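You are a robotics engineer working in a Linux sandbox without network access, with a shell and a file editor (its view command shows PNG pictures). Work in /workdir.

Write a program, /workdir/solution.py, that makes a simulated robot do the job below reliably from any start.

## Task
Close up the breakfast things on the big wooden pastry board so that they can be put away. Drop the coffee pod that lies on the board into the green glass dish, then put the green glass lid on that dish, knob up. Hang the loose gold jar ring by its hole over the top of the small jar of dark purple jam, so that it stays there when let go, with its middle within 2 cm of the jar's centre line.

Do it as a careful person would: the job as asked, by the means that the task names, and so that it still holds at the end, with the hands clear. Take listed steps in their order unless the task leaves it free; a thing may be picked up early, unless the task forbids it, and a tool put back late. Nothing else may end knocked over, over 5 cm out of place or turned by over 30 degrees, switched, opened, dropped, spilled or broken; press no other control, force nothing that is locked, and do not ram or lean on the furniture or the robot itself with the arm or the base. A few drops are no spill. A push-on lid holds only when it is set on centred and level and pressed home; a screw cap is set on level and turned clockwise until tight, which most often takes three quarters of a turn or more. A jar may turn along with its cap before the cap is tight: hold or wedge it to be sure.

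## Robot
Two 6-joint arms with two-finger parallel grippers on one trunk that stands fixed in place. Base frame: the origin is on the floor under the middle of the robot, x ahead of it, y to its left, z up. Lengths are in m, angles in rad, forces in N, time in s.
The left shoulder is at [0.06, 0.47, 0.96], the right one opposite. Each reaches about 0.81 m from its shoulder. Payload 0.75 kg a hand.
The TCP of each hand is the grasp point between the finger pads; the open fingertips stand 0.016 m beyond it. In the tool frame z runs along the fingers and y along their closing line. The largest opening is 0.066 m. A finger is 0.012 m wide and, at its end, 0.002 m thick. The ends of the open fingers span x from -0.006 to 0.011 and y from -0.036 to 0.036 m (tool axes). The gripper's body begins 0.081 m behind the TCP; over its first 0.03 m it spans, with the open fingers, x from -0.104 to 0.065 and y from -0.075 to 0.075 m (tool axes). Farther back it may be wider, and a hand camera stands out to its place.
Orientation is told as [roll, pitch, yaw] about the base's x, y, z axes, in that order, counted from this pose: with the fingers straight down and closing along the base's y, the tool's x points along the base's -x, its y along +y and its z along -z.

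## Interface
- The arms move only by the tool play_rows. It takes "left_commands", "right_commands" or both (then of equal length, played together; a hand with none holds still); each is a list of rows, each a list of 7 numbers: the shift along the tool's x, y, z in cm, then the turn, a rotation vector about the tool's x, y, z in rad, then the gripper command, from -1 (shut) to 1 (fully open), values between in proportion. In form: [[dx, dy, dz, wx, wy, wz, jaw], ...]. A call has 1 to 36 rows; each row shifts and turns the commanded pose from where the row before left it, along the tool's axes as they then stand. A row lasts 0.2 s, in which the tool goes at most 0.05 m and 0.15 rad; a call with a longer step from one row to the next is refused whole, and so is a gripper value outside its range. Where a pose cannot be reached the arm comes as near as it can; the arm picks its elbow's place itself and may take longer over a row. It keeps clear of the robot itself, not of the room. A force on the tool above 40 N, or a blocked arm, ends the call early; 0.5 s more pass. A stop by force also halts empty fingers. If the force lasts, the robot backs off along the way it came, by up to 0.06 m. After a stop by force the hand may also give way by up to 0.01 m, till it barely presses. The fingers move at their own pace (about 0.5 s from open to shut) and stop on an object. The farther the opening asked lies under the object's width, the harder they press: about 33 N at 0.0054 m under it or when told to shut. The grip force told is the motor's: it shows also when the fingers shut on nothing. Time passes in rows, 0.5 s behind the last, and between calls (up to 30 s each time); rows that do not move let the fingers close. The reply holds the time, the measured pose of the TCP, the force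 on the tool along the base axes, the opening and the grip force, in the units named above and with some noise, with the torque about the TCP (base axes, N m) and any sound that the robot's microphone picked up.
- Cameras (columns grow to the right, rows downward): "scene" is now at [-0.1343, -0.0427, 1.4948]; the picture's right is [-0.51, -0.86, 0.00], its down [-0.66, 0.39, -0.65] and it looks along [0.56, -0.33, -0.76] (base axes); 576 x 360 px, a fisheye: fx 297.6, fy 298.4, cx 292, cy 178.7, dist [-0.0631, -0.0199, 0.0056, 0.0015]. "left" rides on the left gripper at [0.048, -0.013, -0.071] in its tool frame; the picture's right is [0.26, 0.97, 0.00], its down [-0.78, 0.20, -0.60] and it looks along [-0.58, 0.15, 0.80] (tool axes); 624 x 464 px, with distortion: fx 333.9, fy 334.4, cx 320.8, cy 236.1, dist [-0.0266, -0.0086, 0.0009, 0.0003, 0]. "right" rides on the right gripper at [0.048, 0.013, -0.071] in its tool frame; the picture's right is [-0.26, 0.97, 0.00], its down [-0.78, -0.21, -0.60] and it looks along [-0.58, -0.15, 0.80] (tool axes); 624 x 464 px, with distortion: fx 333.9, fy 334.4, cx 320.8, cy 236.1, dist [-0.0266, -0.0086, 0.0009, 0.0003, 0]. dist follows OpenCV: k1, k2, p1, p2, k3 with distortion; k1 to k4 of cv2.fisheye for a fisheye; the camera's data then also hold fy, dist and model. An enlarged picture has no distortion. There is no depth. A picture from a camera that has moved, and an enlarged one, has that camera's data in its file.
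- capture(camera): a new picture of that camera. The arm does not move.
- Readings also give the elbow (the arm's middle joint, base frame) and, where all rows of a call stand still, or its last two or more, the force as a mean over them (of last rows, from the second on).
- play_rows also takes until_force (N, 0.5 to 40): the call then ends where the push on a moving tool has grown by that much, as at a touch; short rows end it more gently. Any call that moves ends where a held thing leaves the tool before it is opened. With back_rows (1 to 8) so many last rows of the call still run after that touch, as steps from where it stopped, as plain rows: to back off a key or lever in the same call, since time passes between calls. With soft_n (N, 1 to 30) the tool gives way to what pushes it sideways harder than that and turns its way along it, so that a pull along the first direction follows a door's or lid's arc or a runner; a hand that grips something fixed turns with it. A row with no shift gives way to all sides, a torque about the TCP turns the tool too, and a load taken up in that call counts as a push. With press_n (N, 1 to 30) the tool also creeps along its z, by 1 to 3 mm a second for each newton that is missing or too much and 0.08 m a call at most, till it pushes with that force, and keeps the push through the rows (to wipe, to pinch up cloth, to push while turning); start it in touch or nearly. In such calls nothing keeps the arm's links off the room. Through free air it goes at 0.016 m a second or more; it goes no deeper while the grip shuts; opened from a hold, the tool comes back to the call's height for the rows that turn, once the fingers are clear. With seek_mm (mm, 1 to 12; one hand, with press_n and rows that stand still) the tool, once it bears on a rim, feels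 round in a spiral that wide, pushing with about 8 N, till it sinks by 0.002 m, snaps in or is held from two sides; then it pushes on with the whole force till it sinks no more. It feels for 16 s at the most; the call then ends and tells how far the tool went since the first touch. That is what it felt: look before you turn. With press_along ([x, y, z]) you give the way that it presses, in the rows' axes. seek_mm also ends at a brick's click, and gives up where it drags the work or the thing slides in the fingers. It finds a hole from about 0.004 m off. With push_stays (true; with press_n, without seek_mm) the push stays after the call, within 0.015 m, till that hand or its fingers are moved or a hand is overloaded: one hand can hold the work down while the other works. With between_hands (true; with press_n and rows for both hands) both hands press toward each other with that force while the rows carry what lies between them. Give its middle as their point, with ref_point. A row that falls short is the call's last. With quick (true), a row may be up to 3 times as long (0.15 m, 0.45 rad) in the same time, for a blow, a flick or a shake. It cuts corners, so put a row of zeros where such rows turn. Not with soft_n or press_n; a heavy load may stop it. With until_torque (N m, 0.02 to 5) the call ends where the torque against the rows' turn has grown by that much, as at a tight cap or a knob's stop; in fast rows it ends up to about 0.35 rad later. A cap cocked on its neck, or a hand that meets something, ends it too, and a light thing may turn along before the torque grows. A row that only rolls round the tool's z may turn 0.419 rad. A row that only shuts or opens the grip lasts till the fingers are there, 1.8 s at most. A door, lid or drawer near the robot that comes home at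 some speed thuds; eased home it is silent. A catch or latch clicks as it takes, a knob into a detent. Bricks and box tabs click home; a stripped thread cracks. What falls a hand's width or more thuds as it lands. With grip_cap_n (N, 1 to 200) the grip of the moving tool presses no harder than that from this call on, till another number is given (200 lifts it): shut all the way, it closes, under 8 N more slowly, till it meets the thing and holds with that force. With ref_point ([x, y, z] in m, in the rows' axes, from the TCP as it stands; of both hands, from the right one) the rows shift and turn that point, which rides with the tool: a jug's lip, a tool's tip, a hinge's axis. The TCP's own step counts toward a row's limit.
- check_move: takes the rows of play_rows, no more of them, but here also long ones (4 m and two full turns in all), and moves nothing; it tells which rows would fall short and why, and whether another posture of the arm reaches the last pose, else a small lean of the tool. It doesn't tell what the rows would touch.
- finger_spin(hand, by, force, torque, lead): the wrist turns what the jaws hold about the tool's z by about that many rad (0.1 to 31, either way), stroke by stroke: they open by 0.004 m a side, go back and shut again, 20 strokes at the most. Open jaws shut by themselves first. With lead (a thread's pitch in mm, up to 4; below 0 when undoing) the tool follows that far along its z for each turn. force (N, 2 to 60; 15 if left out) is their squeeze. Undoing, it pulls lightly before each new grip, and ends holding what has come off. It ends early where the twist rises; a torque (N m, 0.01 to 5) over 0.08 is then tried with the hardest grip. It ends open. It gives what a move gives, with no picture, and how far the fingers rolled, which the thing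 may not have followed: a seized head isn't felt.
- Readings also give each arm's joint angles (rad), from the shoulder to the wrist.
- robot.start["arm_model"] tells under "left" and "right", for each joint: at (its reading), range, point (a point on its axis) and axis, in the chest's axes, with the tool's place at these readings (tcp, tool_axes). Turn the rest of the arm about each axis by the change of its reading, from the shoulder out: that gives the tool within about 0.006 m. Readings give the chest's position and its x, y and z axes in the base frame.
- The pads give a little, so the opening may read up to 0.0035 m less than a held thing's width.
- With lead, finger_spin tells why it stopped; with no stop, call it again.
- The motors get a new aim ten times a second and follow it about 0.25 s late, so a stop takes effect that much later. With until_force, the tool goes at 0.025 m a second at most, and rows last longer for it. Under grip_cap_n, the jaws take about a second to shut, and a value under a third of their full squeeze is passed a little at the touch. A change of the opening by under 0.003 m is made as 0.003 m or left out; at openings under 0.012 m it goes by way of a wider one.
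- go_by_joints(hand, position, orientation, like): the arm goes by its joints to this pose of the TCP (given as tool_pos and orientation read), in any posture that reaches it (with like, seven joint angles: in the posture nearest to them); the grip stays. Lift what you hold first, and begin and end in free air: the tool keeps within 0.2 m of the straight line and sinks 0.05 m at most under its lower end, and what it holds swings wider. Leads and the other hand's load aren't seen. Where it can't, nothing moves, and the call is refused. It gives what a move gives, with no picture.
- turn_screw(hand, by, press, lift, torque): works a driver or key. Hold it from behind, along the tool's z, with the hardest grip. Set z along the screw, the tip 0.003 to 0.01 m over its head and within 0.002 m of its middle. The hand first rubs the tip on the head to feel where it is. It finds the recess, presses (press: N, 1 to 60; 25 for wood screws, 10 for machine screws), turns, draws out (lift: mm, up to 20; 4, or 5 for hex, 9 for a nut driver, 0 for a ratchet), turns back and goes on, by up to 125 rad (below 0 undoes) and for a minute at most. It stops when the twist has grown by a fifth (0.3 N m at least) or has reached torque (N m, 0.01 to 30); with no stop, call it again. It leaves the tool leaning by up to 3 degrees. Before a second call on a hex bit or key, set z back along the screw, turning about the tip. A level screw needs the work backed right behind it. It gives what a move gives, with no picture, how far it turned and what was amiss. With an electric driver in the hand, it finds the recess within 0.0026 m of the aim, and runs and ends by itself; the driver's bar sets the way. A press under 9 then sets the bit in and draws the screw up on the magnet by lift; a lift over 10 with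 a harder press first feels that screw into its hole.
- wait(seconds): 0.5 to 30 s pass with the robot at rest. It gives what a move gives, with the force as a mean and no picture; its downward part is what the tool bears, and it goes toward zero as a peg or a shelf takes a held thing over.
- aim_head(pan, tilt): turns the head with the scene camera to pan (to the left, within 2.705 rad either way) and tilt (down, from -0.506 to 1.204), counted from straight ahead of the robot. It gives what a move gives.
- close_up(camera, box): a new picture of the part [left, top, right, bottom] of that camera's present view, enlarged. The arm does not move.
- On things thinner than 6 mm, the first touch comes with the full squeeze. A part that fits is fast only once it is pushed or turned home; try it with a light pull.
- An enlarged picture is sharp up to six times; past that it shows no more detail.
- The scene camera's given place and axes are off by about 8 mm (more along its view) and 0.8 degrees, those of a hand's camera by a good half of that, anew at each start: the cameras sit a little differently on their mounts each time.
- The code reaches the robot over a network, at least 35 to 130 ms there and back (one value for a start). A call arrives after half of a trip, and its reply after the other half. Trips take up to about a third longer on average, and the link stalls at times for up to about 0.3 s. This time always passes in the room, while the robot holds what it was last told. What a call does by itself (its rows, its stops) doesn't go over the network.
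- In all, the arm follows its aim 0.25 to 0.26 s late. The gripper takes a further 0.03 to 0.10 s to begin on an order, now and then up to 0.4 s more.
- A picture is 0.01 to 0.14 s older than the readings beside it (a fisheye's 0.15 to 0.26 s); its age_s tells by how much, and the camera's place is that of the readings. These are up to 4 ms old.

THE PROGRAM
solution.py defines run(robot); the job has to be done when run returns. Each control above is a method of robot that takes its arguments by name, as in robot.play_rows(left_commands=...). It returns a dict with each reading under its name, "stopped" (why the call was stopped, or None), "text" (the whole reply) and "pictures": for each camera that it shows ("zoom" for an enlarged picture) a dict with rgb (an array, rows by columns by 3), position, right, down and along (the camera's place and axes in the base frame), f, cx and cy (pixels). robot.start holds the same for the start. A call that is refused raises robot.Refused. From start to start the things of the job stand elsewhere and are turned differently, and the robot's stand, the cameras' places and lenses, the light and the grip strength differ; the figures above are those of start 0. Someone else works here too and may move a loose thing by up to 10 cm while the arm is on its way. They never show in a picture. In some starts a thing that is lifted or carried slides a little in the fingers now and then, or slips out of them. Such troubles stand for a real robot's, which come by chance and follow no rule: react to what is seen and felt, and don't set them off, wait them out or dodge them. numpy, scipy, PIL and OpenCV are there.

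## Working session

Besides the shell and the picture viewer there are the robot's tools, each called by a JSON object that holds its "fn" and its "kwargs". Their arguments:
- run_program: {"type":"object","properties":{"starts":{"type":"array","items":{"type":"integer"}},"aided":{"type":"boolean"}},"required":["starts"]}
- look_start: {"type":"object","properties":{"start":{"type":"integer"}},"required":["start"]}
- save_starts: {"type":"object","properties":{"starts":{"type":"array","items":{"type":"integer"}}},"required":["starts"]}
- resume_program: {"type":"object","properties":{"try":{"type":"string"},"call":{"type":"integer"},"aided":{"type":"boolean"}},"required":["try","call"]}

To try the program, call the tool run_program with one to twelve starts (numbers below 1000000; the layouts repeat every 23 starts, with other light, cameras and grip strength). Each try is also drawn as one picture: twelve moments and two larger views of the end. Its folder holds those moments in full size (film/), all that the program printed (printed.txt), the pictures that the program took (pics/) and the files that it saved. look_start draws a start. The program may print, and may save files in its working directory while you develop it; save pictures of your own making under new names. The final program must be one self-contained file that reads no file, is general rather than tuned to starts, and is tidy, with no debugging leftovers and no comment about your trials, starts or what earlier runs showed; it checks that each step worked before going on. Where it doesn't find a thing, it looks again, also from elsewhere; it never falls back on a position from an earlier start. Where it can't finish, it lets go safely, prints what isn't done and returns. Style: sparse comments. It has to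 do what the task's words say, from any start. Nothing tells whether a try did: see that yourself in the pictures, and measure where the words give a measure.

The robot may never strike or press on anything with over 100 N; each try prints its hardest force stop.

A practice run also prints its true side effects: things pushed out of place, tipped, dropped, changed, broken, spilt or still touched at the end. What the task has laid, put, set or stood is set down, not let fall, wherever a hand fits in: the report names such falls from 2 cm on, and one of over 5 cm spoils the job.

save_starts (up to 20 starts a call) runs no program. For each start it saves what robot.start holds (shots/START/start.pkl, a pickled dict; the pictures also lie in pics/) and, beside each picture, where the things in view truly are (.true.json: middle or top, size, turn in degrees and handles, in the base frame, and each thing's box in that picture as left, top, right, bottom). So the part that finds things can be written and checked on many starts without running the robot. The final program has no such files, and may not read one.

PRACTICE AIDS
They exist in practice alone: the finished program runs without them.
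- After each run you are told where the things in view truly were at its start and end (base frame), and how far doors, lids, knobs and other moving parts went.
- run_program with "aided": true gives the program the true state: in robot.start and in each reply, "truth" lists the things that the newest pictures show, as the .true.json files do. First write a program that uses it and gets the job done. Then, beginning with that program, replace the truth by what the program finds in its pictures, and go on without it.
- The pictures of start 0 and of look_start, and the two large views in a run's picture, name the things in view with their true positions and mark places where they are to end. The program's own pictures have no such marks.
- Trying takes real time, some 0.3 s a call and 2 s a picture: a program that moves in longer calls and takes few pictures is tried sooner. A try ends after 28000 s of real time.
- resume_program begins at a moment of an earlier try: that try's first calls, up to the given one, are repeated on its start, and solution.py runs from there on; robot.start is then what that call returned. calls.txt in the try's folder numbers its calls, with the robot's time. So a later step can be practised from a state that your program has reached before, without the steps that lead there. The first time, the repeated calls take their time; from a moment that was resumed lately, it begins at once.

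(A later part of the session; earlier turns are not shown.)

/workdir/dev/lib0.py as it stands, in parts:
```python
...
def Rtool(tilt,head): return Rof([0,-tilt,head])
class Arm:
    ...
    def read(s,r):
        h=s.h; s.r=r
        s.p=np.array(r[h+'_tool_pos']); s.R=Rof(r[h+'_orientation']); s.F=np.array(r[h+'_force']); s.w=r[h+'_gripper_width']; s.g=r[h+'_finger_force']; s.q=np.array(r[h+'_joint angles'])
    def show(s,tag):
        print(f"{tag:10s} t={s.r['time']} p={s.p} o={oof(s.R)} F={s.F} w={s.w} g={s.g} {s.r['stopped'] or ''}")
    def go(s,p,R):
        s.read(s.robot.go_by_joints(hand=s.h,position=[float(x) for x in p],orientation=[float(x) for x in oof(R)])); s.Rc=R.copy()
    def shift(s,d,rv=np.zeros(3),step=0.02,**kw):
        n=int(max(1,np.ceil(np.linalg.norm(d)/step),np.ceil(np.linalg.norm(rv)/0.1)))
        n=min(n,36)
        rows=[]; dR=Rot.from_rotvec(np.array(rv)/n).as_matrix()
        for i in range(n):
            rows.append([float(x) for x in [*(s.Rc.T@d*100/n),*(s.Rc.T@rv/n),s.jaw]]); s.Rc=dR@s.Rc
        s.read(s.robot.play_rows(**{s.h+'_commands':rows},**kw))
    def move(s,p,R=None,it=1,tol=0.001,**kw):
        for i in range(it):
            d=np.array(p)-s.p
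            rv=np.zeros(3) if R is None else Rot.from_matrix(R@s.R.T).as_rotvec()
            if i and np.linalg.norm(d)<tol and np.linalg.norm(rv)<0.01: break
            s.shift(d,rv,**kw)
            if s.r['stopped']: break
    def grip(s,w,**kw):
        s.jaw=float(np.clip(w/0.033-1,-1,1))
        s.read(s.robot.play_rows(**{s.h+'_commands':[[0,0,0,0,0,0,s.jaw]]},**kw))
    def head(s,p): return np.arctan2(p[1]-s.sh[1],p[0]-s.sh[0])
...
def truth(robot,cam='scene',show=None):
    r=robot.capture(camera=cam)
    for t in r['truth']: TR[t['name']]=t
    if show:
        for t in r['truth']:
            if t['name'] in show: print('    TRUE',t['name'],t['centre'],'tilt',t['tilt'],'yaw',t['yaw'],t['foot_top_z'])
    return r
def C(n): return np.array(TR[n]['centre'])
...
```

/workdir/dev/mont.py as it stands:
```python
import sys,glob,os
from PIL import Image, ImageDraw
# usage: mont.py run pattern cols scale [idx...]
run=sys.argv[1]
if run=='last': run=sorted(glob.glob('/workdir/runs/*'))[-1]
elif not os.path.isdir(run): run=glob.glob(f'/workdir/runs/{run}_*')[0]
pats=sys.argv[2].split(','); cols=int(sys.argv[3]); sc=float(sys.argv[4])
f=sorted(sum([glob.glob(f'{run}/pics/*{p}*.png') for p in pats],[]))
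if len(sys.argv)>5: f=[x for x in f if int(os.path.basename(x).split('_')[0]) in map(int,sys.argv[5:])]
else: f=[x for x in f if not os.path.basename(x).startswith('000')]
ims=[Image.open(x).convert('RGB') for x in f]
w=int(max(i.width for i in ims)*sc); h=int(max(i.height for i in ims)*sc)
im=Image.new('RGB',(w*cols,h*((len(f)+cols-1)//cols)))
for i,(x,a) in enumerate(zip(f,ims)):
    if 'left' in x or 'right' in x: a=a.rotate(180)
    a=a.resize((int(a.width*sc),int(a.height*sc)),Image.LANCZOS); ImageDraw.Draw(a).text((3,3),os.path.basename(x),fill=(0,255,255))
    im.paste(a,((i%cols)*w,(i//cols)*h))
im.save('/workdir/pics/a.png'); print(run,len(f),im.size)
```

View /workdir/pics/a.png

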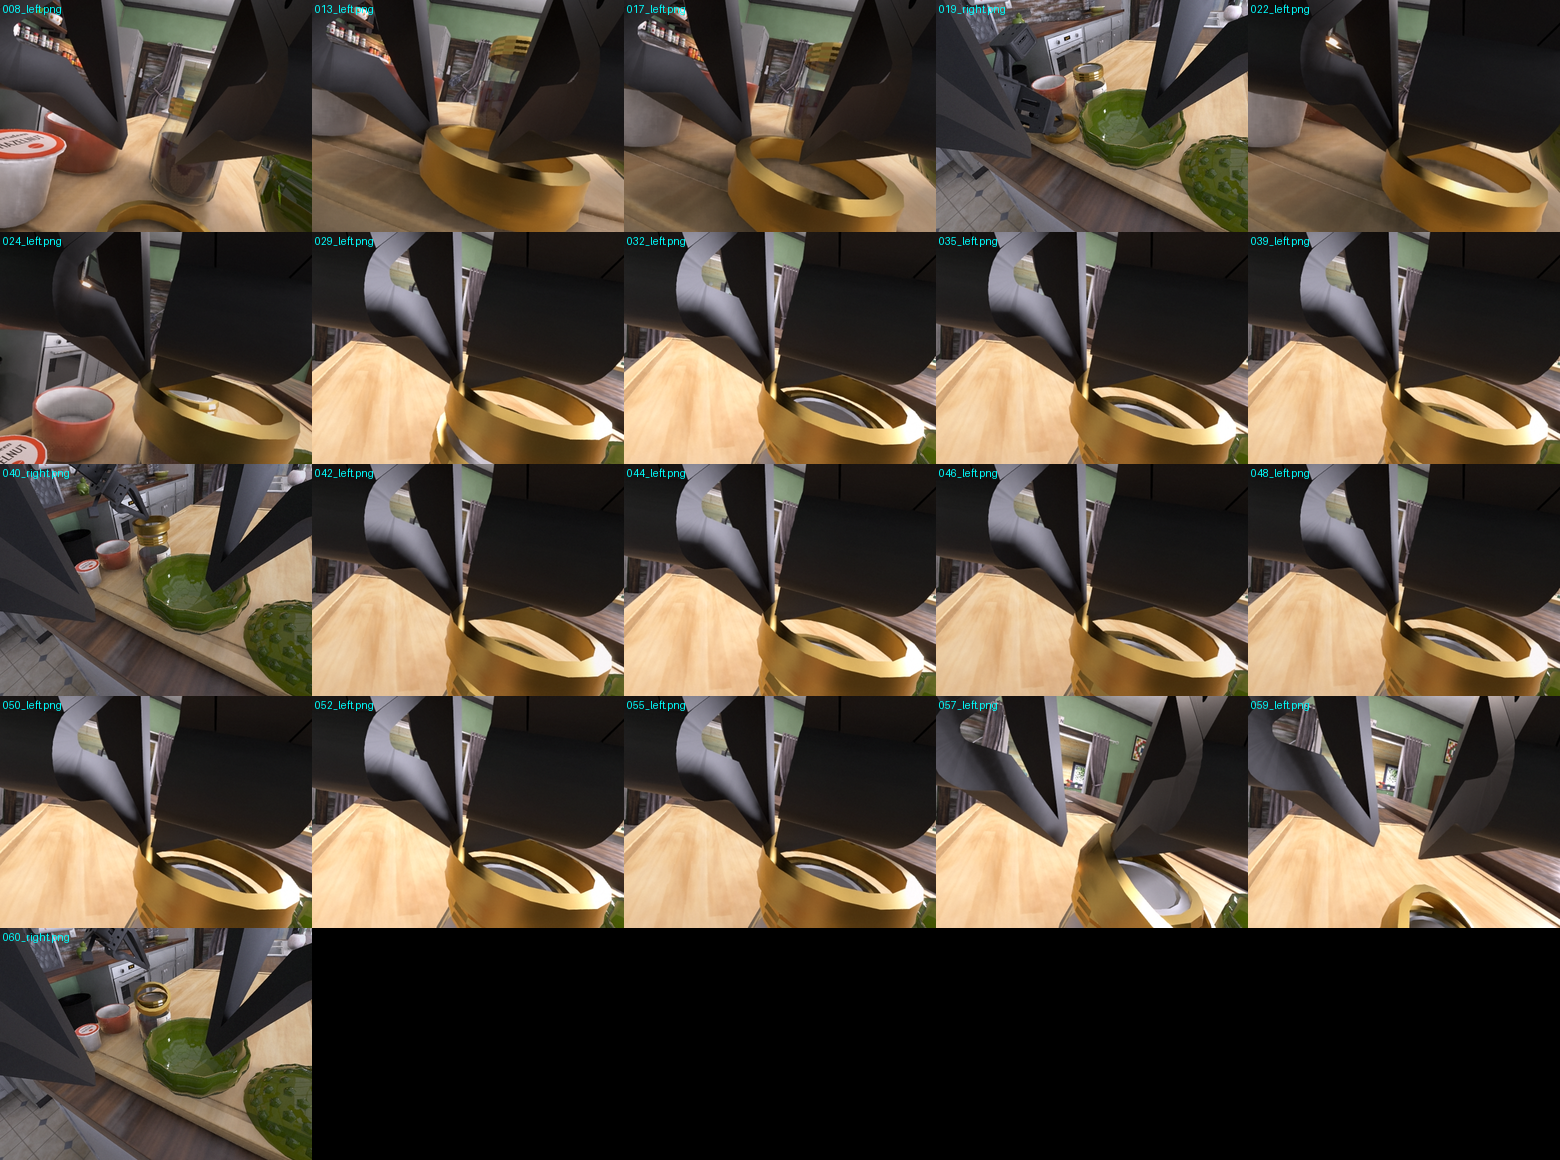

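```bash
cd /workdir; cat > dev/m1.py <<'E'
import json,numpy as np,cv2
def load(f):
    p=json.load(open(f+'.json')); p={k:(np.array(v) if isinstance(v,list) else v) for k,v in p.items()}; p['rgb']=cv2.imread(f+'.png')[...,::-1]; return p
p=load('runs/004_start9/pics/006_zoom')
ims=[]
for c in [(0.477,0.09,0.950),(0.57,0.08,1.026)]:
    a=np.arange(-0.06,0.06,0.0002); A,B=np.meshgrid(a,a)
    X=np.array(c)+np.stack([-B,-A,0*A],-1)-p['position']
    u=X@p['right']/(X@p['along'])*p['f']+p['cx']; v=X@p['down']/(X@p['along'])*p['f']+p['cy']
    im=cv2.remap(np.ascontiguousarray(p['rgb']),u.astype('f4'),v.astype('f4'),cv2.INTER_CUBIC)
    for i in range(0,600,50):
        im[i,::6]=(0,0,255); im[::6,i]=(0,0,255)
    ims.append(im)
e=cv2.imread('runs/009_start9/pics/060_right.png')[::-1,::-1][40:240,200:400,::-1]
ims.append(cv2.resize(e,(600,600),interpolation=cv2.INTER_CUBIC))
cv2.imwrite('pics/a.png',np.hstack(ims)[...,::-1])
E
python3 dev/m1.py; grep -n "" runs/009_start9/calls.txt | sed -n 25,45p | tr '\n' ';'
```

```text
25:25 26.0 s capture;26:26 27.0 s play_rows;27:27 27.9 s play_rows;28:28 28.0 s capture;29:29 28.7 s play_rows;30:30 29.5 s play_rows;31:31 29.5 s capture;32:32 30.3 s play_rows;33:33 31.1 s play_rows;34:34 31.1 s capture;35:35 31.2 s capture;36:36 31.9 s play_rows;37:37 32.0 s capture;38:38 32.8 s play_rows;39:39 32.8 s capture;40:40 33.6 s play_rows;41:41 33.6 s capture;42:42 34.4 s play_rows;43:43 34.4 s capture;44:44 35.2 s play_rows;45:45 35.2 s capture;
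```

View /workdir/pics/a.png

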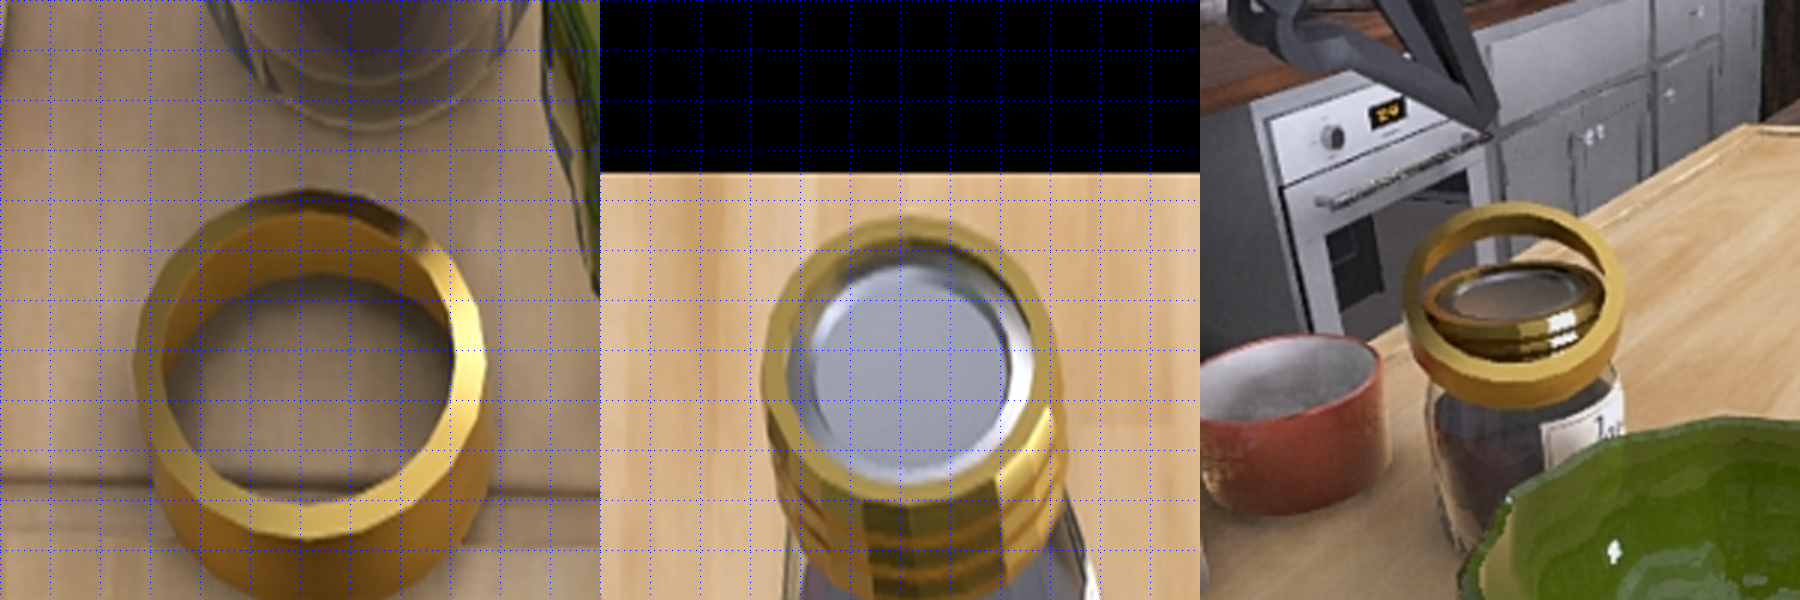

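```bash
cd /workdir; cat > dev/t_ring2.py <<'E'
def run(robot):
    L=Arm(robot,'left'); L.jaw=-1
    truth(robot,'left',['jar ring','preserve jar'])
    R2=L.R.copy()
    jar=np.array([0.57,0.08,0.98])
    L.shift(np.array([-0.001,0.001,-0.002])); 
    for k in range(3):
        L.shift(np.array([0,0,-0.002])); L.show('down'); truth(robot,'left',['jar ring'])
    r=robot.play_rows(left_commands=[[0,0,0,0,0,0,-1]]*2,press_n=6,seek_mm=4,press_along=[float(x) for x in L.Rc.T@-Z]); L.read(r); L.show('seek'); print([l for l in r['text'].split('\n') if not l.startswith(('left_','right_','chest'))])
    truth(robot,'left',['jar ring','preserve jar'])
    L.grip(0.02); L.show('open'); truth(robot,'left',['jar ring','preserve jar'])
    L.shift(np.array([0,0,0.04]));truth(robot,'left',['jar ring','preserve jar']); truth(robot,'right',['jar ring'])
E
cat dev/lib0.py dev/t_ring2.py > solution.py
```

```text
(no output)
```

{"fn": "resume_program", "kwargs": {"try": "009_start9", "call": 33, "aided": true}}

```text
start 9: the program ran to its end; ended at 50 s after 15 calls; force stops 0; side effects: none; picture: runs/010_start9/film.png
truly, at the start (base frame, m): coffee pod middle [0.475, 0.185, 0.956], turned 0.0 degrees; candy dish middle [0.495, -0.035, 0.967], turned 0.0 degrees; candy dish lid middle [0.495, -0.185, 0.983], turned 0.0 degrees; jar ring middle [0.477, 0.09, 0.942], turned 0.0 degrees; preserve jar middle [0.57, 0.08, 0.98], turned 0.0 degrees; ramekin middle [0.565, 0.195, 0.957], turned 0.0 degrees
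truly, at the end (base frame, m): coffee pod middle [0.475, 0.185, 0.956], turned 0.0 degrees; candy dish middle [0.495, -0.035, 0.967], turned 0.0 degrees; candy dish lid middle [0.495, -0.185, 0.983], turned 0.0 degrees; jar ring middle [0.574, 0.084, 1.027], turned -28.0 degrees; preserve jar middle [0.572, 0.081, 0.98], turned -1.0 degrees; ramekin middle [0.565, 0.195, 0.957], turned 0.0 degrees; pastry board middle [0.815, 0.002, 0.922], turned -1.0 degrees
truly, parts that move: island top drawer slides from 0 (shut) to 410 (open) mm: 0 at the start, 0 to 0 on the way, 0 at the end
    TRUE jar ring [0.571, 0.079, 1.042] tilt 1 yaw -22.0 [1.033, 1.051]
    TRUE preserve jar [0.57, 0.08, 0.98] tilt 0 yaw 0.0 [0.934, 1.026]
down       t=32.7 p=[0.5881 0.1151 1.0582] o=[-0.    -0.792 -0.649] F=[ 23.6 -14.7   7. ] w=0.0019 g=13.3 
    TRUE jar ring [0.571, 0.079, 1.042] tilt 1 yaw -22.0 [1.033, 1.05]
down       t=33.5 p=[0.5876 0.1152 1.0559] o=[-0.003 -0.792 -0.647] F=[ 23.7 -15.1   5.8] w=0.0019 g=13.9 
    TRUE jar ring [0.571, 0.079, 1.039] tilt 1 yaw -22.0 [1.03, 1.048]
down       t=34.3 p=[0.5877 0.1151 1.0558] o=[-0.003 -0.794 -0.647] F=[ 23.1 -13.7   6.2] w=0.0019 g=13.3 
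    TRUE jar ring [0.571, 0.079, 1.039] tilt 1 yaw -22.0 [1.03, 1.048]
seek       t=48.1 p=[0.5949 0.1195 1.0441] o=[-0.002 -0.895 -0.653] F=[-0.8 -0.8  1.9] w=0.0019 g=13.6 stopped in row 2 (left hand): it sank and bears again, or is held from two sides; the commanded pose is now the measured one
['time: 48.1', "left joints allow a turn about the tool's z of: [2.793, -3.142]", 'the left tool went since the first touch: [0.0064, 0.0025, -0.0063]', 'head pan, tilt: [0.0, 0.75]', 'stopped in row 2 (left hand): it sank and bears again, or is held from two sides; the commanded pose is now the measured one']
    TRUE jar ring [0.576, 0.081, 1.032] tilt 8 yaw -24.0 [1.018, 1.046]
    TRUE preserve jar [0.573, 0.081, 0.981] tilt 1 yaw 0.0 [0.934, 1.028]
open       t=49.1 p=[0.5948 0.1192 1.0443] o=[-0.002 -0.897 -0.654] F=[ 5.3 -4.   3.5] w=0.0198 g=0.0 
    TRUE jar ring [0.574, 0.084, 1.027] tilt 17 yaw -28.0 [1.006, 1.049]
    TRUE preserve jar [0.572, 0.081, 0.98] tilt 0 yaw -1.0 [0.934, 1.026]
    TRUE jar ring [0.574, 0.084, 1.027] tilt 17 yaw -28.0 [1.005, 1.049]
    TRUE preserve jar [0.572, 0.081, 0.98] tilt 0 yaw -1.0 [0.934, 1.026]
    TRUE jar ring [0.574, 0.084, 1.027] tilt 17 yaw -28.0 [1.005, 1.049]
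```

```bash
cd /workdir; cat > dev/t_ring2.py <<'E'
def run(robot):
    L=Arm(robot,'left'); L.jaw=-1
    truth(robot,'left',['jar ring','preserve jar'])
    R2=L.R.copy()
    tgt=np.array([0.57,0.08,0.98])
    L.shift(np.array([-0.001,0.001,-0.002])); 
    for k in range(12):
        truth(robot,'left',['jar ring'])
        d=tgt-C('jar ring'); d[2]=-0.0005
        if np.abs(d[:2]).max()<0.0005: break
        L.shift(d*[0.6,0.6,1])
    for k in range(10):
        d=(tgt-C('jar ring'))*0.5; d[2]=-0.002
        L.shift(d); L.show('down'); truth(robot,'left',['jar ring'])
    L.grip(0.012); L.show('open'); truth(robot,'left',['jar ring','preserve jar'])
    L.shift(np.array([0,0,0.04]));truth(robot,'left',['jar ring','preserve jar']); truth(robot,'right',['jar ring'])
E
cat dev/lib0.py dev/t_ring2.py > solution.py
```

```text
(no output)
```

{"fn": "resume_program", "kwargs": {"try": "009_start9", "call": 33, "aided": true}}

```text
start 9: the program ran to its end; ended at 46 s after 38 calls; force stops 0; side effects: none; picture: runs/011_start9/film.png
truly, at the start (base frame, m): coffee pod middle [0.475, 0.185, 0.956], turned 0.0 degrees; candy dish middle [0.495, -0.035, 0.967], turned 0.0 degrees; candy dish lid middle [0.495, -0.185, 0.983], turned 0.0 degrees; jar ring middle [0.477, 0.09, 0.942], turned 0.0 degrees; preserve jar middle [0.57, 0.08, 0.98], turned 0.0 degrees; ramekin middle [0.565, 0.195, 0.957], turned 0.0 degrees
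truly, at the end (base frame, m): coffee pod middle [0.475, 0.185, 0.956], turned 0.0 degrees; candy dish middle [0.495, -0.035, 0.967], turned 0.0 degrees; candy dish lid middle [0.495, -0.185, 0.983], turned 0.0 degrees; jar ring middle [0.565, 0.08, 1.025], turned -28.0 degrees; preserve jar middle [0.57, 0.08, 0.98], turned 0.0 degrees; ramekin middle [0.565, 0.195, 0.957], turned 0.0 degrees; pastry board middle [0.815, 0.002, 0.922], turned -2.0 degrees
[0.57, 0.079, 1.043] tilt 1 yaw -22.0 [1.034, 1.051]
    TRUE jar ring [0.57, 0.079, 1.041] tilt 1 yaw -22.0 [1.032, 1.05]
    TRUE jar ring [0.569, 0.079, 1.041] tilt 1 yaw -22.0 [1.032, 1.05]
    TRUE jar ring [0.57, 0.08, 1.04] tilt 1 yaw -22.0 [1.031, 1.049]
down       t=36.8 p=[0.5866 0.1165 1.0548] o=[-0.004 -0.792 -0.649] F=[ 22.6 -15.1   5.5] w=0.0019 g=13.6 
    TRUE jar ring [0.569, 0.08, 1.038] tilt 1 yaw -22.0 [1.029, 1.047]
down       t=37.7 p=[0.5868 0.1166 1.0554] o=[-0.003 -0.796 -0.649] F=[ 21.  -14.6   6.2] w=0.0019 g=13.8 
    TRUE jar ring [0.57, 0.08, 1.039] tilt 1 yaw -22.0 [1.03, 1.048]
down       t=38.5 p=[0.5869 0.1165 1.0542] o=[-0.002 -0.796 -0.651] F=[ 20.7 -13.5   5.7] w=0.0019 g=14.1 
    TRUE jar ring [0.57, 0.08, 1.037] tilt 2 yaw -22.0 [1.028, 1.046]
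down       t=39.3 p=[0.5869 0.1162 1.0517] o=[-0.002 -0.798 -0.653] F=[ 21.7 -14.2   6.1] w=0.0019 g=13.7 
    TRUE jar ring [0.57, 0.08, 1.035] tilt 2 yaw -22.0 [1.026, 1.044]
down       t=40.2 p=[0.587  0.1165 1.0503] o=[ 0.002 -0.799 -0.656] F=[ 21.3 -15.4   6.5] w=0.0019 g=13.9 
    TRUE jar ring [0.57, 0.08, 1.034] tilt 2 yaw -22.0 [1.025, 1.043]
down       t=41.0 p=[0.587  0.1166 1.0503] o=[ 0.002 -0.803 -0.656] F=[ 21.5 -13.5   6.6] w=0.0019 g=14.0 
    TRUE jar ring [0.57, 0.08, 1.034] tilt 2 yaw -22.0 [1.025, 1.043]
down       t=41.8 p=[0.5873 0.1165 1.0503] o=[ 0.002 -0.808 -0.656] F=[ 20.8 -13.5   7.9] w=0.0019 g=13.6 
    TRUE jar ring [0.57, 0.08, 1.034] tilt 2 yaw -22.0 [1.024, 1.043]
down       t=42.6 p=[0.5875 0.1163 1.0502] o=[ 0.003 -0.812 -0.656] F=[ 20.3 -13.2   7.7] w=0.0019 g=13.9 
    TRUE jar ring [0.57, 0.079, 1.034] tilt 2 yaw -22.0 [1.024, 1.043]
down       t=43.4 p=[0.5874 0.1165 1.0502] o=[ 0.003 -0.815 -0.656] F=[ 20.2 -12.6   8.5] w=0.0019 g=13.8 
    TRUE jar ring [0.57, 0.079, 1.034] tilt 3 yaw -22.0 [1.024, 1.043]
down       t=44.3 p=[0.5874 0.1166 1.0502] o=[ 0.004 -0.819 -0.656] F=[ 19.6 -13.6   9.2] w=0.0019 g=14.0 
    TRUE jar ring [0.57, 0.079, 1.034] tilt 3 yaw -22.0 [1.024, 1.043]
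open       t=45.3 p=[0.586  0.1172 1.0447] o=[ 0.002 -0.81  -0.658] F=[ 17.1 -11.9   5.7] w=0.0118 g=0.1 
    TRUE jar ring [0.566, 0.08, 1.026] tilt 28 yaw -28.0 [0.998, 1.054]
    TRUE preserve jar [0.57, 0.08, 0.98] tilt 0 yaw 0.0 [0.934, 1.026]
    TRUE jar ring [0.565, 0.08, 1.025] tilt 32 yaw -28.0 [0.995, 1.055]
    TRUE preserve jar [0.57, 0.08, 0.98] tilt 0 yaw 0.0 [0.934, 1.026]
    TRUE jar ring [0.565, 0.08, 1.025] tilt 32 yaw -28.0 [0.995, 1.055]
```

```bash
cd /workdir; sed -i 's/tgt=np.array(\[0.57,0.08,0.98\])/tgt=np.array([0.572,0.081,0.98])/; s/L.shift(np.array(\[-0.001,0.001,-0.002\])); /L.shift(np.array([0.0,0.002,-0.002]))/; s/range(10)/range(7)/' dev/t_ring2.py; cat dev/lib0.py dev/t_ring2.py > solution.py
```

```text
(no output)
```

{"fn": "resume_program", "kwargs": {"try": "009_start9", "call": 33, "aided": true}}

```text
start 9: the program ran to its end; ended at 43 s after 30 calls; force stops 0; side effects: none; picture: runs/012_start9/film.png
truly, at the start (base frame, m): coffee pod middle [0.475, 0.185, 0.956], turned 0.0 degrees; candy dish middle [0.495, -0.035, 0.967], turned 0.0 degrees; candy dish lid middle [0.495, -0.185, 0.983], turned 0.0 degrees; jar ring middle [0.477, 0.09, 0.942], turned 0.0 degrees; preserve jar middle [0.57, 0.08, 0.98], turned 0.0 degrees; ramekin middle [0.565, 0.195, 0.957], turned 0.0 degrees
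truly, at the end (base frame, m): coffee pod middle [0.475, 0.185, 0.956], turned 0.0 degrees; candy dish middle [0.495, -0.035, 0.967], turned 0.0 degrees; candy dish lid middle [0.495, -0.185, 0.983], turned 0.0 degrees; jar ring middle [0.571, 0.09, 1.025], turned -7.0 degrees; preserve jar middle [0.57, 0.08, 0.98], turned 0.0 degrees; ramekin middle [0.565, 0.195, 0.957], turned 0.0 degrees; pastry board middle [0.815, 0.002, 0.922], turned -2.0 degrees
    TRUE jar ring [0.571, 0.079, 1.042] tilt 1 yaw -22.0 [1.033, 1.051]
    TRUE preserve jar [0.57, 0.08, 0.98] tilt 0 yaw 0.0 [0.934, 1.026]
    TRUE jar ring [0.571, 0.078, 1.043] tilt 1 yaw -22.0 [1.034, 1.052]
    TRUE jar ring [0.572, 0.08, 1.042] tilt 1 yaw -22.0 [1.033, 1.051]
    TRUE jar ring [0.571, 0.081, 1.042] tilt 1 yaw -22.0 [1.033, 1.051]
    TRUE jar ring [0.571, 0.081, 1.042] tilt 1 yaw -22.0 [1.033, 1.051]
    TRUE jar ring [0.572, 0.081, 1.042] tilt 1 yaw -22.0 [1.033, 1.051]
down       t=36.0 p=[0.5889 0.1175 1.0587] o=[-0.002 -0.796 -0.651] F=[11.7 -8.7  3.3] w=0.0019 g=14.0 
    TRUE jar ring [0.572, 0.081, 1.042] tilt 1 yaw -22.0 [1.033, 1.051]
down       t=36.8 p=[0.5894 0.1173 1.0563] o=[ 0.    -0.8   -0.653] F=[ 20.7 -14.1   5.6] w=0.0019 g=13.6 
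    TRUE jar ring [0.572, 0.081, 1.039] tilt 2 yaw -22.0 [1.03, 1.048]
down       t=37.6 p=[0.5896 0.1173 1.0553] o=[ 0.002 -0.801 -0.655] F=[ 18.4 -12.8   5.2] w=0.0019 g=13.8 
    TRUE jar ring [0.573, 0.081, 1.039] tilt 2 yaw -22.0 [1.029, 1.048]
down       t=38.5 p=[0.5894 0.1175 1.052 ] o=[ 0.002 -0.799 -0.654] F=[ 21.8 -13.1   5.5] w=0.0019 g=14.1 
    TRUE jar ring [0.572, 0.081, 1.035] tilt 2 yaw -22.0 [1.026, 1.044]
down       t=39.3 p=[0.5897 0.1171 1.051 ] o=[ 0.002 -0.801 -0.653] F=[ 21.5 -13.6   6.5] w=0.0019 g=13.7 
    TRUE jar ring [0.573, 0.081, 1.035] tilt 2 yaw -22.0 [1.025, 1.044]
down       t=40.1 p=[0.5895 0.1176 1.0495] o=[ 0.002 -0.803 -0.653] F=[ 21.7 -14.8   6.7] w=0.0019 g=14.0 
    TRUE jar ring [0.572, 0.081, 1.034] tilt 2 yaw -22.0 [1.024, 1.044]
down       t=40.9 p=[0.5891 0.1177 1.0486] o=[ 0.    -0.806 -0.653] F=[ 21.1 -14.3   6.2] w=0.0019 g=14.1 
    TRUE jar ring [0.572, 0.081, 1.033] tilt 3 yaw -22.0 [1.023, 1.044]
open       t=41.9 p=[0.5886 0.1177 1.0472] o=[-0.004 -0.803 -0.65 ] F=[ 20.2 -13.2   5.1] w=0.0122 g=0.1 
    TRUE jar ring [0.571, 0.09, 1.025] tilt 39 yaw -7.0 [0.992, 1.058]
    TRUE preserve jar [0.57, 0.08, 0.98] tilt 0 yaw 0.0 [0.934, 1.026]
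    TRUE jar ring [0.571, 0.09, 1.025] tilt 39 yaw -7.0 [0.992, 1.058]
    TRUE preserve jar [0.57, 0.08, 0.98] tilt 0 yaw 0.0 [0.934, 1.026]
    TRUE jar ring [0.571, 0.09, 1.025] tilt 39 yaw -7.0 [0.992, 1.058]
```

```bash
cd /workdir; tail -4 runs/011_start9/calls.txt; cat > dev/t_ring3.py <<'E'
def run(robot):
    L=Arm(robot,'left'); L.jaw=-0.7
    R=Rtool(np.radians(50),-0.2)
    L.shift(np.array([0,0,0.01]))
    L.move([0.592,0.084,1.088],R,it=3); L.show('over'); truth(robot,'left',['jar ring'])
    for k in range(14):
        L.shift(np.array([0,0,-0.005]),step=0.0025); L.show('down'); truth(robot,'left',['jar ring','preserve jar'] if k%4==1 else ['jar ring'])
    truth(robot,'right',['jar ring'])
    L.shift(np.array([0,0,0.06]));truth(robot,'left',['jar ring','preserve jar']); truth(robot,'right',['jar ring'])
E
cat dev/lib0.py dev/t_ring3.py > solution.py
```

```text
68 45.3 s capture
69 46.3 s play_rows
70 46.3 s capture
71 46.4 s capture
```

{"fn": "resume_program", "kwargs": {"try": "011_start9", "call": 69, "aided": true}}

```text
start 9: the program ran to its end; ended at 67 s after 37 calls; force stops 0; side effects: jar band was dropped, not set down; picture: runs/013_start9/film.png
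truly, at the start (base frame, m): coffee pod middle [0.475, 0.185, 0.956], turned 0.0 degrees; candy dish middle [0.495, -0.035, 0.967], turned 0.0 degrees; candy dish lid middle [0.495, -0.185, 0.983], turned 0.0 degrees; jar ring middle [0.477, 0.09, 0.942], turned 0.0 degrees; preserve jar middle [0.57, 0.08, 0.98], turned 0.0 degrees; ramekin middle [0.565, 0.195, 0.957], turned 0.0 degrees
truly, at the end (base frame, m): coffee pod middle [0.464, 0.197, 0.956], turned -12.0 degrees; candy dish middle [0.495, -0.035, 0.967], turned 0.0 degrees; candy dish lid middle [0.495, -0.185, 0.983], turned 0.0 degrees; jar ring middle [0.481, 0.136, 0.942], turned 145.0 degrees; preserve jar middle [0.562, 0.083, 0.98], turned 0.0 degrees; ramekin middle [0.565, 0.195, 0.957], turned 0.0 degrees; pastry board middle [0.815, 0.002, 0.922], turned -2.0 degrees
ilt 32 yaw -28.0 [0.995, 1.055]
down       t=55.1 p=[0.5944 0.0807 1.0536] o=[ 0.017 -0.862 -0.215] F=[ 21.6 -21.3   9.6] w=0.0096 g=0.0 
    TRUE jar ring [0.565, 0.08, 1.025] tilt 32 yaw -28.0 [0.995, 1.055]
down       t=56.1 p=[0.5945 0.0809 1.0536] o=[ 0.014 -0.869 -0.215] F=[ 21.9 -20.4   9.6] w=0.0096 g=0.1 
    TRUE jar ring [0.565, 0.08, 1.025] tilt 31 yaw -28.0 [0.996, 1.055]
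down       t=57.1 p=[0.5953 0.0809 1.0533] o=[ 0.01  -0.878 -0.211] F=[ 20.3 -20.2  11.6] w=0.0096 g=0.2 
    TRUE jar ring [0.565, 0.08, 1.026] tilt 30 yaw -28.0 [0.997, 1.055]
    TRUE preserve jar [0.57, 0.08, 0.98] tilt 0 yaw 0.0 [0.934, 1.026]
down       t=58.2 p=[0.5955 0.0813 1.0533] o=[ 0.007 -0.888 -0.209] F=[ 20.5 -20.   12.8] w=0.0096 g=0.0 
    TRUE jar ring [0.565, 0.08, 1.026] tilt 29 yaw -28.0 [0.998, 1.055]
down       t=59.2 p=[0.5956 0.0813 1.0533] o=[ 0.002 -0.894 -0.204] F=[ 17.1 -15.8  12.7] w=0.0096 g=0.0 
    TRUE jar ring [0.565, 0.08, 1.026] tilt 29 yaw -28.0 [0.998, 1.055]
down       t=60.2 p=[0.5966 0.0812 1.0533] o=[-0.002 -0.904 -0.204] F=[ 20.4 -18.2  15.5] w=0.0096 g=0.1 
    TRUE jar ring [0.565, 0.081, 1.027] tilt 26 yaw -27.0 [1.0, 1.054]
down       t=61.2 p=[0.597  0.0814 1.0532] o=[-0.005 -0.913 -0.203] F=[ 19.9 -19.1  17.5] w=0.0093 g=0.1 
    TRUE jar ring [0.565, 0.081, 1.027] tilt 25 yaw -27.0 [1.001, 1.053]
    TRUE preserve jar [0.57, 0.08, 0.98] tilt 0 yaw 0.0 [0.934, 1.026]
down       t=62.2 p=[0.5973 0.082  1.0527] o=[-0.01  -0.921 -0.199] F=[ 19.5 -18.   18.9] w=0.0093 g=0.0 
    TRUE jar ring [0.565, 0.081, 1.027] tilt 24 yaw -27.0 [1.002, 1.053]
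down       t=63.2 p=[0.5983 0.0822 1.0523] o=[-0.016 -0.93  -0.194] F=[ 19.6 -17.7  19.2] w=0.0093 g=0.0 
    TRUE jar ring [0.565, 0.081, 1.028] tilt 21 yaw -26.0 [1.005, 1.052]
down       t=64.3 p=[0.5982 0.0825 1.0523] o=[-0.019 -0.939 -0.194] F=[ 20.7 -18.9  21.1] w=0.0093 g=0.1 
    TRUE jar ring [0.565, 0.081, 1.029] tilt 20 yaw -27.0 [1.006, 1.051]
down       t=65.5 p=[0.5988 0.0825 1.052 ] o=[-0.023 -0.946 -0.192] F=[ 19.1 -16.8  21.7] w=0.0093 g=0.1 
    TRUE jar ring [0.565, 0.081, 1.029] tilt 18 yaw -26.0 [1.008, 1.051]
    TRUE preserve jar [0.569, 0.08, 0.98] tilt 0 yaw 0.0 [0.934, 1.026]
    TRUE jar ring [0.565, 0.081, 1.029] tilt 18 yaw -26.0 [1.008, 1.05]
    TRUE jar ring [0.481, 0.136, 0.944] tilt 178 yaw 145.0 [0.934, 0.953]
    TRUE preserve jar [0.562, 0.083, 0.98] tilt 0 yaw 0.0 [0.934, 1.026]
    TRUE jar ring [0.481, 0.136, 0.942] tilt 180 yaw 145.0 [0.934, 0.95]
```

```bash
cd /workdir; cat $(ls -d runs/* | tail -1)/printed.txt | cut -c1-160 | head -12; python3 dev/mont.py last left,right 6 0.4
```

```text
over       t=51.0 p=[0.5934 0.0822 1.0803] o=[ 0.01  -0.868 -0.206] F=[ 14.1 -13.1   9.1] w=0.0096 g=0.1 
    TRUE jar ring [0.565, 0.08, 1.025] tilt 32 yaw -28.0 [0.995, 1.055]
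down       t=52.0 p=[0.5933 0.081  1.0712] o=[ 0.009 -0.859 -0.208] F=[ 15.7 -15.1   6.6] w=0.0096 g=0.0 
    TRUE jar ring [0.565, 0.08, 1.025] tilt 32 yaw -28.0 [0.995, 1.055]
down       t=53.1 p=[0.5936 0.0807 1.064 ] o=[ 0.012 -0.859 -0.209] F=[ 19.  -17.    8.4] w=0.0096 g=0.0 
    TRUE jar ring [0.565, 0.08, 1.025] tilt 32 yaw -28.0 [0.995, 1.055]
    TRUE preserve jar [0.57, 0.08, 0.98] tilt 0 yaw 0.0 [0.934, 1.026]
down       t=54.1 p=[0.5941 0.0804 1.0583] o=[ 0.012 -0.857 -0.21 ] F=[ 19.5 -17.9   7.8] w=0.0096 g=0.2 
    TRUE jar ring [0.565, 0.08, 1.025] tilt 32 yaw -28.0 [0.995, 1.055]
down       t=55.1 p=[0.5944 0.0807 1.0536] o=[ 0.017 -0.862 -0.215] F=[ 21.6 -21.3   9.6] w=0.0096 g=0.0 
    TRUE jar ring [0.565, 0.08, 1.025] tilt 32 yaw -28.0 [0.995, 1.055]
down       t=56.1 p=[0.5945 0.0809 1.0536] o=[ 0.014 -0.869 -0.215] F=[ 21.9 -20.4   9.6] w=0.0096 g=0.1 
/workdir/runs/013_start9 18 (1494, 555)
```

View /workdir/pics/a.png

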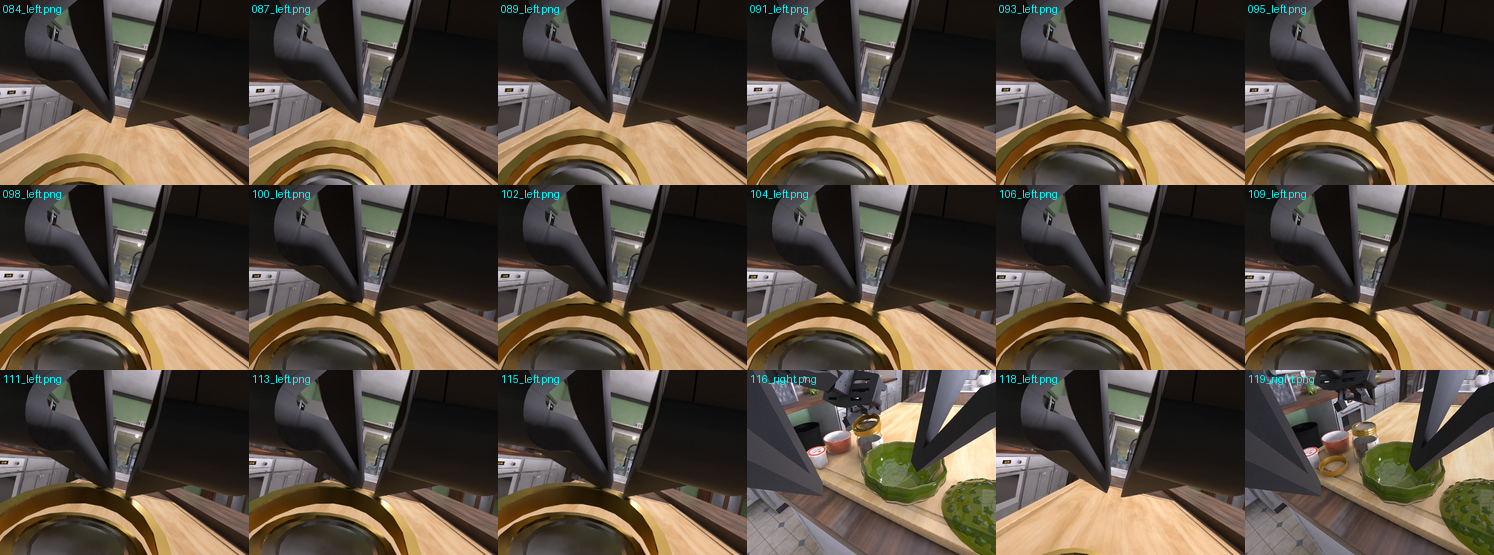

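```bash
cd /workdir; cat > dev/t_lid.py <<'E'
def proj(p,X):
    X=np.atleast_2d(X)-p['position']
    c=np.stack([X@p['right'],X@p['down'],X@p['along']],1)
    x,y=c[:,0]/c[:,2],c[:,1]/c[:,2]
    d=p.get('dist')
    if p.get('model')=='fisheye':
        r=np.hypot(x,y);t=np.arctan(r);td=t*(1+d[0]*t**2+d[1]*t**4+d[2]*t**6+d[3]*t**8)
        x,y=x*td/r,y*td/r
    return np.stack([x*p['f']+p['cx'],y*p.get('fy',p['f'])+p['cy']],1)
def run(robot):
    L=Arm(robot,'left'); A=Arm(robot,'right')
    robot.aim_head(pan=0.0,tilt=0.75)
    p0=truth(robot)['pictures']['scene']
    def zoom(X,h=50):
        cx,cy=proj(p0,X)[0]; robot.close_up(camera='scene',box=[int(cx-h),int(cy-h),int(cx+h),int(cy+h)])
    pod=C('coffee pod'); dish=C('candy dish'); lid=C('candy dish lid')
    R=Rtool(np.radians(40),L.head(pod)+0.3)
    g=pod+[0,0,0.012]
    L.go(g-0.07*R[:,2]+[0,0,0.03],R); L.move(g-0.06*R[:,2],R,it=2); L.show('pre'); truth(robot,'left')
    L.move(g,R,it=2,step=0.01); L.show('at'); truth(robot,'left')
    L.grip(0,grip_cap_n=10); L.show('grip'); truth(robot,'left',['coffee pod'])
    L.shift(np.array([0,0,0.085])); L.show('lift'); truth(robot,'left',['coffee pod'])
    R=Rtool(np.radians(50),L.head(dish)); p=dish.copy(); p[2]=L.p[2]
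    L.move(p,R,it=2); L.show('over'); truth(robot,'left',['coffee pod']); zoom(dish)
    p[2]=1.0; L.move(p,R,step=0.01); L.show('in'); truth(robot,'left',['coffee pod'])
    L.shift(np.array([0,0,-0.04]),step=0.002,until_force=4); L.show('touch'); truth(robot,'left',['coffee pod','candy dish']); zoom(dish)
    L.grip(0.066); truth(robot,'left',['coffee pod','candy dish'])
    L.shift(np.array([0,0,0.08])); truth(robot,'left',['coffee pod','candy dish'])
    L.go([0.36,0.2,1.1],Rtool(0.6,-1.0))
    g=lid.copy(); g[2]=1.008
    R=Rtool(np.radians(50),A.head(g))
    A.go(g-0.08*R[:,2]+[0,0,0.02],R);A.move(g-0.06*R[:,2],R,it=2); A.show('pre'); truth(robot,'right')
    A.move(g+0.004*R[:,2],R,it=2,step=0.01); A.show('at'); truth(robot,'right');zoom(lid)
    A.grip(0,grip_cap_n=200); A.show('grip'); truth(robot,'right',['candy dish lid'])
    A.shift(np.array([0,-0.005,0.09]),step=0.01); A.show('lift'); truth(robot,'right',['candy dish lid'])
    R=Rtool(np.radians(50),A.head(dish)); p=dish.copy(); p[2]=A.p[2]
    A.move(p,R,it=2,step=0.01); A.show('over'); truth(robot,'right',['candy dish lid']); zoom(dish+[0,0,0.04]); truth(robot,'left')
    for k in range(2):
        d=dish-C('candy dish lid'); d[2]=-0.002
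        A.move(A.p+d,R,it=2); truth(robot,'right',['candy dish lid'])
    A.shift(np.array([0,0,-0.04]),step=0.002,until_force=4); A.show('touch'); truth(robot,'left',['candy dish lid','candy dish']); zoom(dish+[0,0,0.04])
    A.grip(0.05); A.show('open'); truth(robot,'right',['candy dish lid','candy dish'])
    A.shift(-0.08*R[:,2]); truth(robot,'left',['candy dish lid','candy dish']); zoom(dish+[0,0,0.04])
E
cat dev/lib0.py dev/t_lid.py > solution.py
```

```text
(no output)
```

{"fn": "run_program", "kwargs": {"starts": [9], "aided": true}}

```text
start 9: the program ran to its end; ended at 46 s after 57 calls; force stops 0; side effects: none; picture: runs/014_start9/film.png
truly, at the start (base frame, m): coffee pod middle [0.475, 0.185, 0.956], turned 0.0 degrees; candy dish middle [0.495, -0.035, 0.967], turned 0.0 degrees; candy dish lid middle [0.495, -0.185, 0.983], turned 0.0 degrees; jar ring middle [0.477, 0.09, 0.942], turned 0.0 degrees; preserve jar middle [0.57, 0.08, 0.98], turned 0.0 degrees; ramekin middle [0.565, 0.195, 0.957], turned 0.0 degrees
truly, at the end (base frame, m): candy dish middle [0.495, -0.035, 0.967], turned 0.0 degrees; candy dish lid middle [0.494, -0.036, 1.049], turned 11.0 degrees; jar ring middle [0.477, 0.09, 0.942], turned 0.0 degrees; preserve jar middle [0.57, 0.08, 0.98], turned 0.0 degrees; ramekin middle [0.565, 0.195, 0.957], turned 0.0 degrees; pastry board middle [0.815, 0.002, 0.922], turned -2.0 degrees
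truly, parts that move: island top drawer slides from 0 (shut) to 410 (open) mm: 0 at the start, 0 to 0 on the way, 0 at the end
 -0.047, 0.989] tilt 9 yaw -40.0 [0.963, 1.015]
touch      t=18.1 p=[ 0.4952 -0.0352  1.0009] o=[ 0.007 -0.867 -0.864] F=[-12.3  14.8  -5.7] w=0.0454 g=8.2 stopped in row 4 (left hand): the force on the tool changed by as much as was asked; the commanded pose now lies on the row's line, as far along as the tool got
    TRUE coffee pod [0.489, -0.046, 0.984] tilt 8 yaw -40.0 [0.959, 1.01]
    TRUE candy dish [0.495, -0.035, 0.967] tilt 0 yaw 0.0 [0.934, 1.0]
    TRUE coffee pod [0.498, -0.033, 0.962] tilt 82 yaw -107.0 [0.927, 0.997]
    TRUE candy dish [0.495, -0.035, 0.967] tilt 0 yaw 0.0 [0.934, 1.0]
    TRUE coffee pod [0.498, -0.033, 0.962] tilt 82 yaw -107.0 [0.927, 0.997]
    TRUE candy dish [0.495, -0.035, 0.967] tilt 0 yaw 0.0 [0.934, 1.0]
pre        t=26.1 p=[ 0.4566 -0.21    1.046 ] o=[ 0.007 -0.874  0.572] F=[ 0.1 -0.2  6.3] w=0.0659 g=0.0 
at         t=28.9 p=[ 0.4981 -0.1818  1.0053] o=[-0.003 -0.876  0.59 ] F=[-10.9  -7.3  -1. ] w=0.0659 g=0.1 
grip       t=30.2 p=[ 0.4987 -0.1813  1.0063] o=[-0.005 -0.878  0.59 ] F=[-5.6 -4.   3.3] w=0.0237 g=24.8 
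    TRUE candy dish lid [0.495, -0.185, 0.983] tilt 0 yaw 0.0 [0.934, 1.032]
lift       t=32.8 p=[ 0.5031 -0.1825  1.0685] o=[-0.007 -0.831  0.594] F=[  2.1   3.6 -11.7] w=0.0237 g=25.0 
    TRUE candy dish lid [0.498, -0.186, 1.045] tilt 3 yaw 0.0 [0.992, 1.099]
over       t=37.6 p=[ 0.4952 -0.0357  1.0722] o=[-0.005 -0.878  0.792] F=[-13.4 -12.9  -4.9] w=0.0237 g=24.9 
    TRUE candy dish lid [0.492, -0.039, 1.049] tilt 0 yaw 12.0 [1.0, 1.098]
    TRUE candy dish lid [0.495, -0.034, 1.049] tilt 0 yaw 12.0 [1.0, 1.098]
    TRUE candy dish lid [0.495, -0.035, 1.049] tilt 0 yaw 12.0 [1.0, 1.098]
touch      t=42.1 p=[ 0.4977 -0.0324  1.0724] o=[-0.002 -0.866  0.782] F=[ -9.9 -12.7  -8.2] w=0.0237 g=24.4 stopped in row 3 (right hand): the force on the tool changed by as much as was asked; the commanded pose now lies on the row's line, as far along as the tool got
    TRUE candy dish [0.495, -0.035, 0.967] tilt 0 yaw 0.0 [0.934, 1.0]
    TRUE candy dish lid [0.494, -0.036, 1.049] tilt 0 yaw 11.0 [1.0, 1.098]
open       t=44.0 p=[ 0.4974 -0.0327  1.0719] o=[-0.001 -0.862  0.782] F=[-8.1 -8.2 -5.9] w=0.0496 g=0.2 
    TRUE candy dish [0.495, -0.035, 0.967] tilt 0 yaw 0.0 [0.934, 1.0]
    TRUE candy dish lid [0.494, -0.036, 1.049] tilt 0 yaw 11.0 [1.0, 1.098]
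    TRUE candy dish [0.495, -0.035, 0.967] tilt 0 yaw 0.0 [0.934, 1.0]
    TRUE candy dish lid [0.494, -0.036, 1.049] tilt 0 yaw 11.0 [1.0, 1.098]
```

```bash
cd /workdir; cat $(ls -d runs/* | tail -1)/printed.txt | cut -c1-160 | head -22; python3 dev/mont.py last left,right,zoom 6 0.45
```

```text
pre        t=5.3 p=[0.4379 0.1963 1.0121] o=[ 0.    -0.698 -0.305] F=[-0.3  0.9  3. ] w=0.0659 g=0.0 
at         t=7.9 p=[0.4759 0.1842 0.9683] o=[-0.003 -0.698 -0.297] F=[-11.4  10.9  -1.5] w=0.0659 g=0.0 
grip       t=9.9 p=[0.4764 0.1843 0.9691] o=[ 0.  -0.7 -0.3] F=[-12.    9.9  -0.7] w=0.0454 g=8.4 
    TRUE coffee pod [0.472, 0.173, 0.956] tilt 0 yaw -9.0 [0.934, 0.978]
lift       t=11.6 p=[0.4797 0.1826 1.0355] o=[ 0.016 -0.672 -0.309] F=[-0.5  0.9 -9.6] w=0.0454 g=8.4 
    TRUE coffee pod [0.477, 0.175, 1.023] tilt 2 yaw -7.0 [1.0, 1.047]
over       t=15.2 p=[ 0.4953 -0.0348  1.0363] o=[-0.007 -0.876 -0.854] F=[-17.   22.1  -7.6] w=0.0454 g=8.6 
    TRUE coffee pod [0.49, -0.045, 1.02] tilt 9 yaw -39.0 [0.994, 1.046]
in         t=16.7 p=[ 0.4956 -0.036   1.006 ] o=[ 0.005 -0.878 -0.862] F=[ 4.4 -3.5  6.1] w=0.0454 g=8.0 
    TRUE coffee pod [0.489, -0.047, 0.989] tilt 9 yaw -40.0 [0.963, 1.015]
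touch      t=18.1 p=[ 0.4952 -0.0352  1.0009] o=[ 0.007 -0.867 -0.864] F=[-12.3  14.8  -5.7] w=0.0454 g=8.2 stopped in row 4 (left hand): the force on the tool 
    TRUE coffee pod [0.489, -0.046, 0.984] tilt 8 yaw -40.0 [0.959, 1.01]
    TRUE candy dish [0.495, -0.035, 0.967] tilt 0 yaw 0.0 [0.934, 1.0]
    TRUE coffee pod [0.498, -0.033, 0.962] tilt 82 yaw -107.0 [0.927, 0.997]
    TRUE candy dish [0.495, -0.035, 0.967] tilt 0 yaw 0.0 [0.934, 1.0]
    TRUE coffee pod [0.498, -0.033, 0.962] tilt 82 yaw -107.0 [0.927, 0.997]
    TRUE candy dish [0.495, -0.035, 0.967] tilt 0 yaw 0.0 [0.934, 1.0]
pre        t=26.1 p=[ 0.4566 -0.21    1.046 ] o=[ 0.007 -0.874  0.572] F=[ 0.1 -0.2  6.3] w=0.0659 g=0.0 
at         t=28.9 p=[ 0.4981 -0.1818  1.0053] o=[-0.003 -0.876  0.59 ] F=[-10.9  -7.3  -1. ] w=0.0659 g=0.1 
grip       t=30.2 p=[ 0.4987 -0.1813  1.0063] o=[-0.005 -0.878  0.59 ] F=[-5.6 -4.   3.3] w=0.0237 g=24.8 
    TRUE candy dish lid [0.495, -0.185, 0.983] tilt 0 yaw 0.0 [0.934, 1.032]
lift       t=32.8 p=[ 0.5031 -0.1825  1.0685] o=[-0.007 -0.831  0.594] F=[  2.1   3.6 -11.7] w=0.0237 g=25.0 
/workdir/runs/014_start9 26 (1680, 1295)
```

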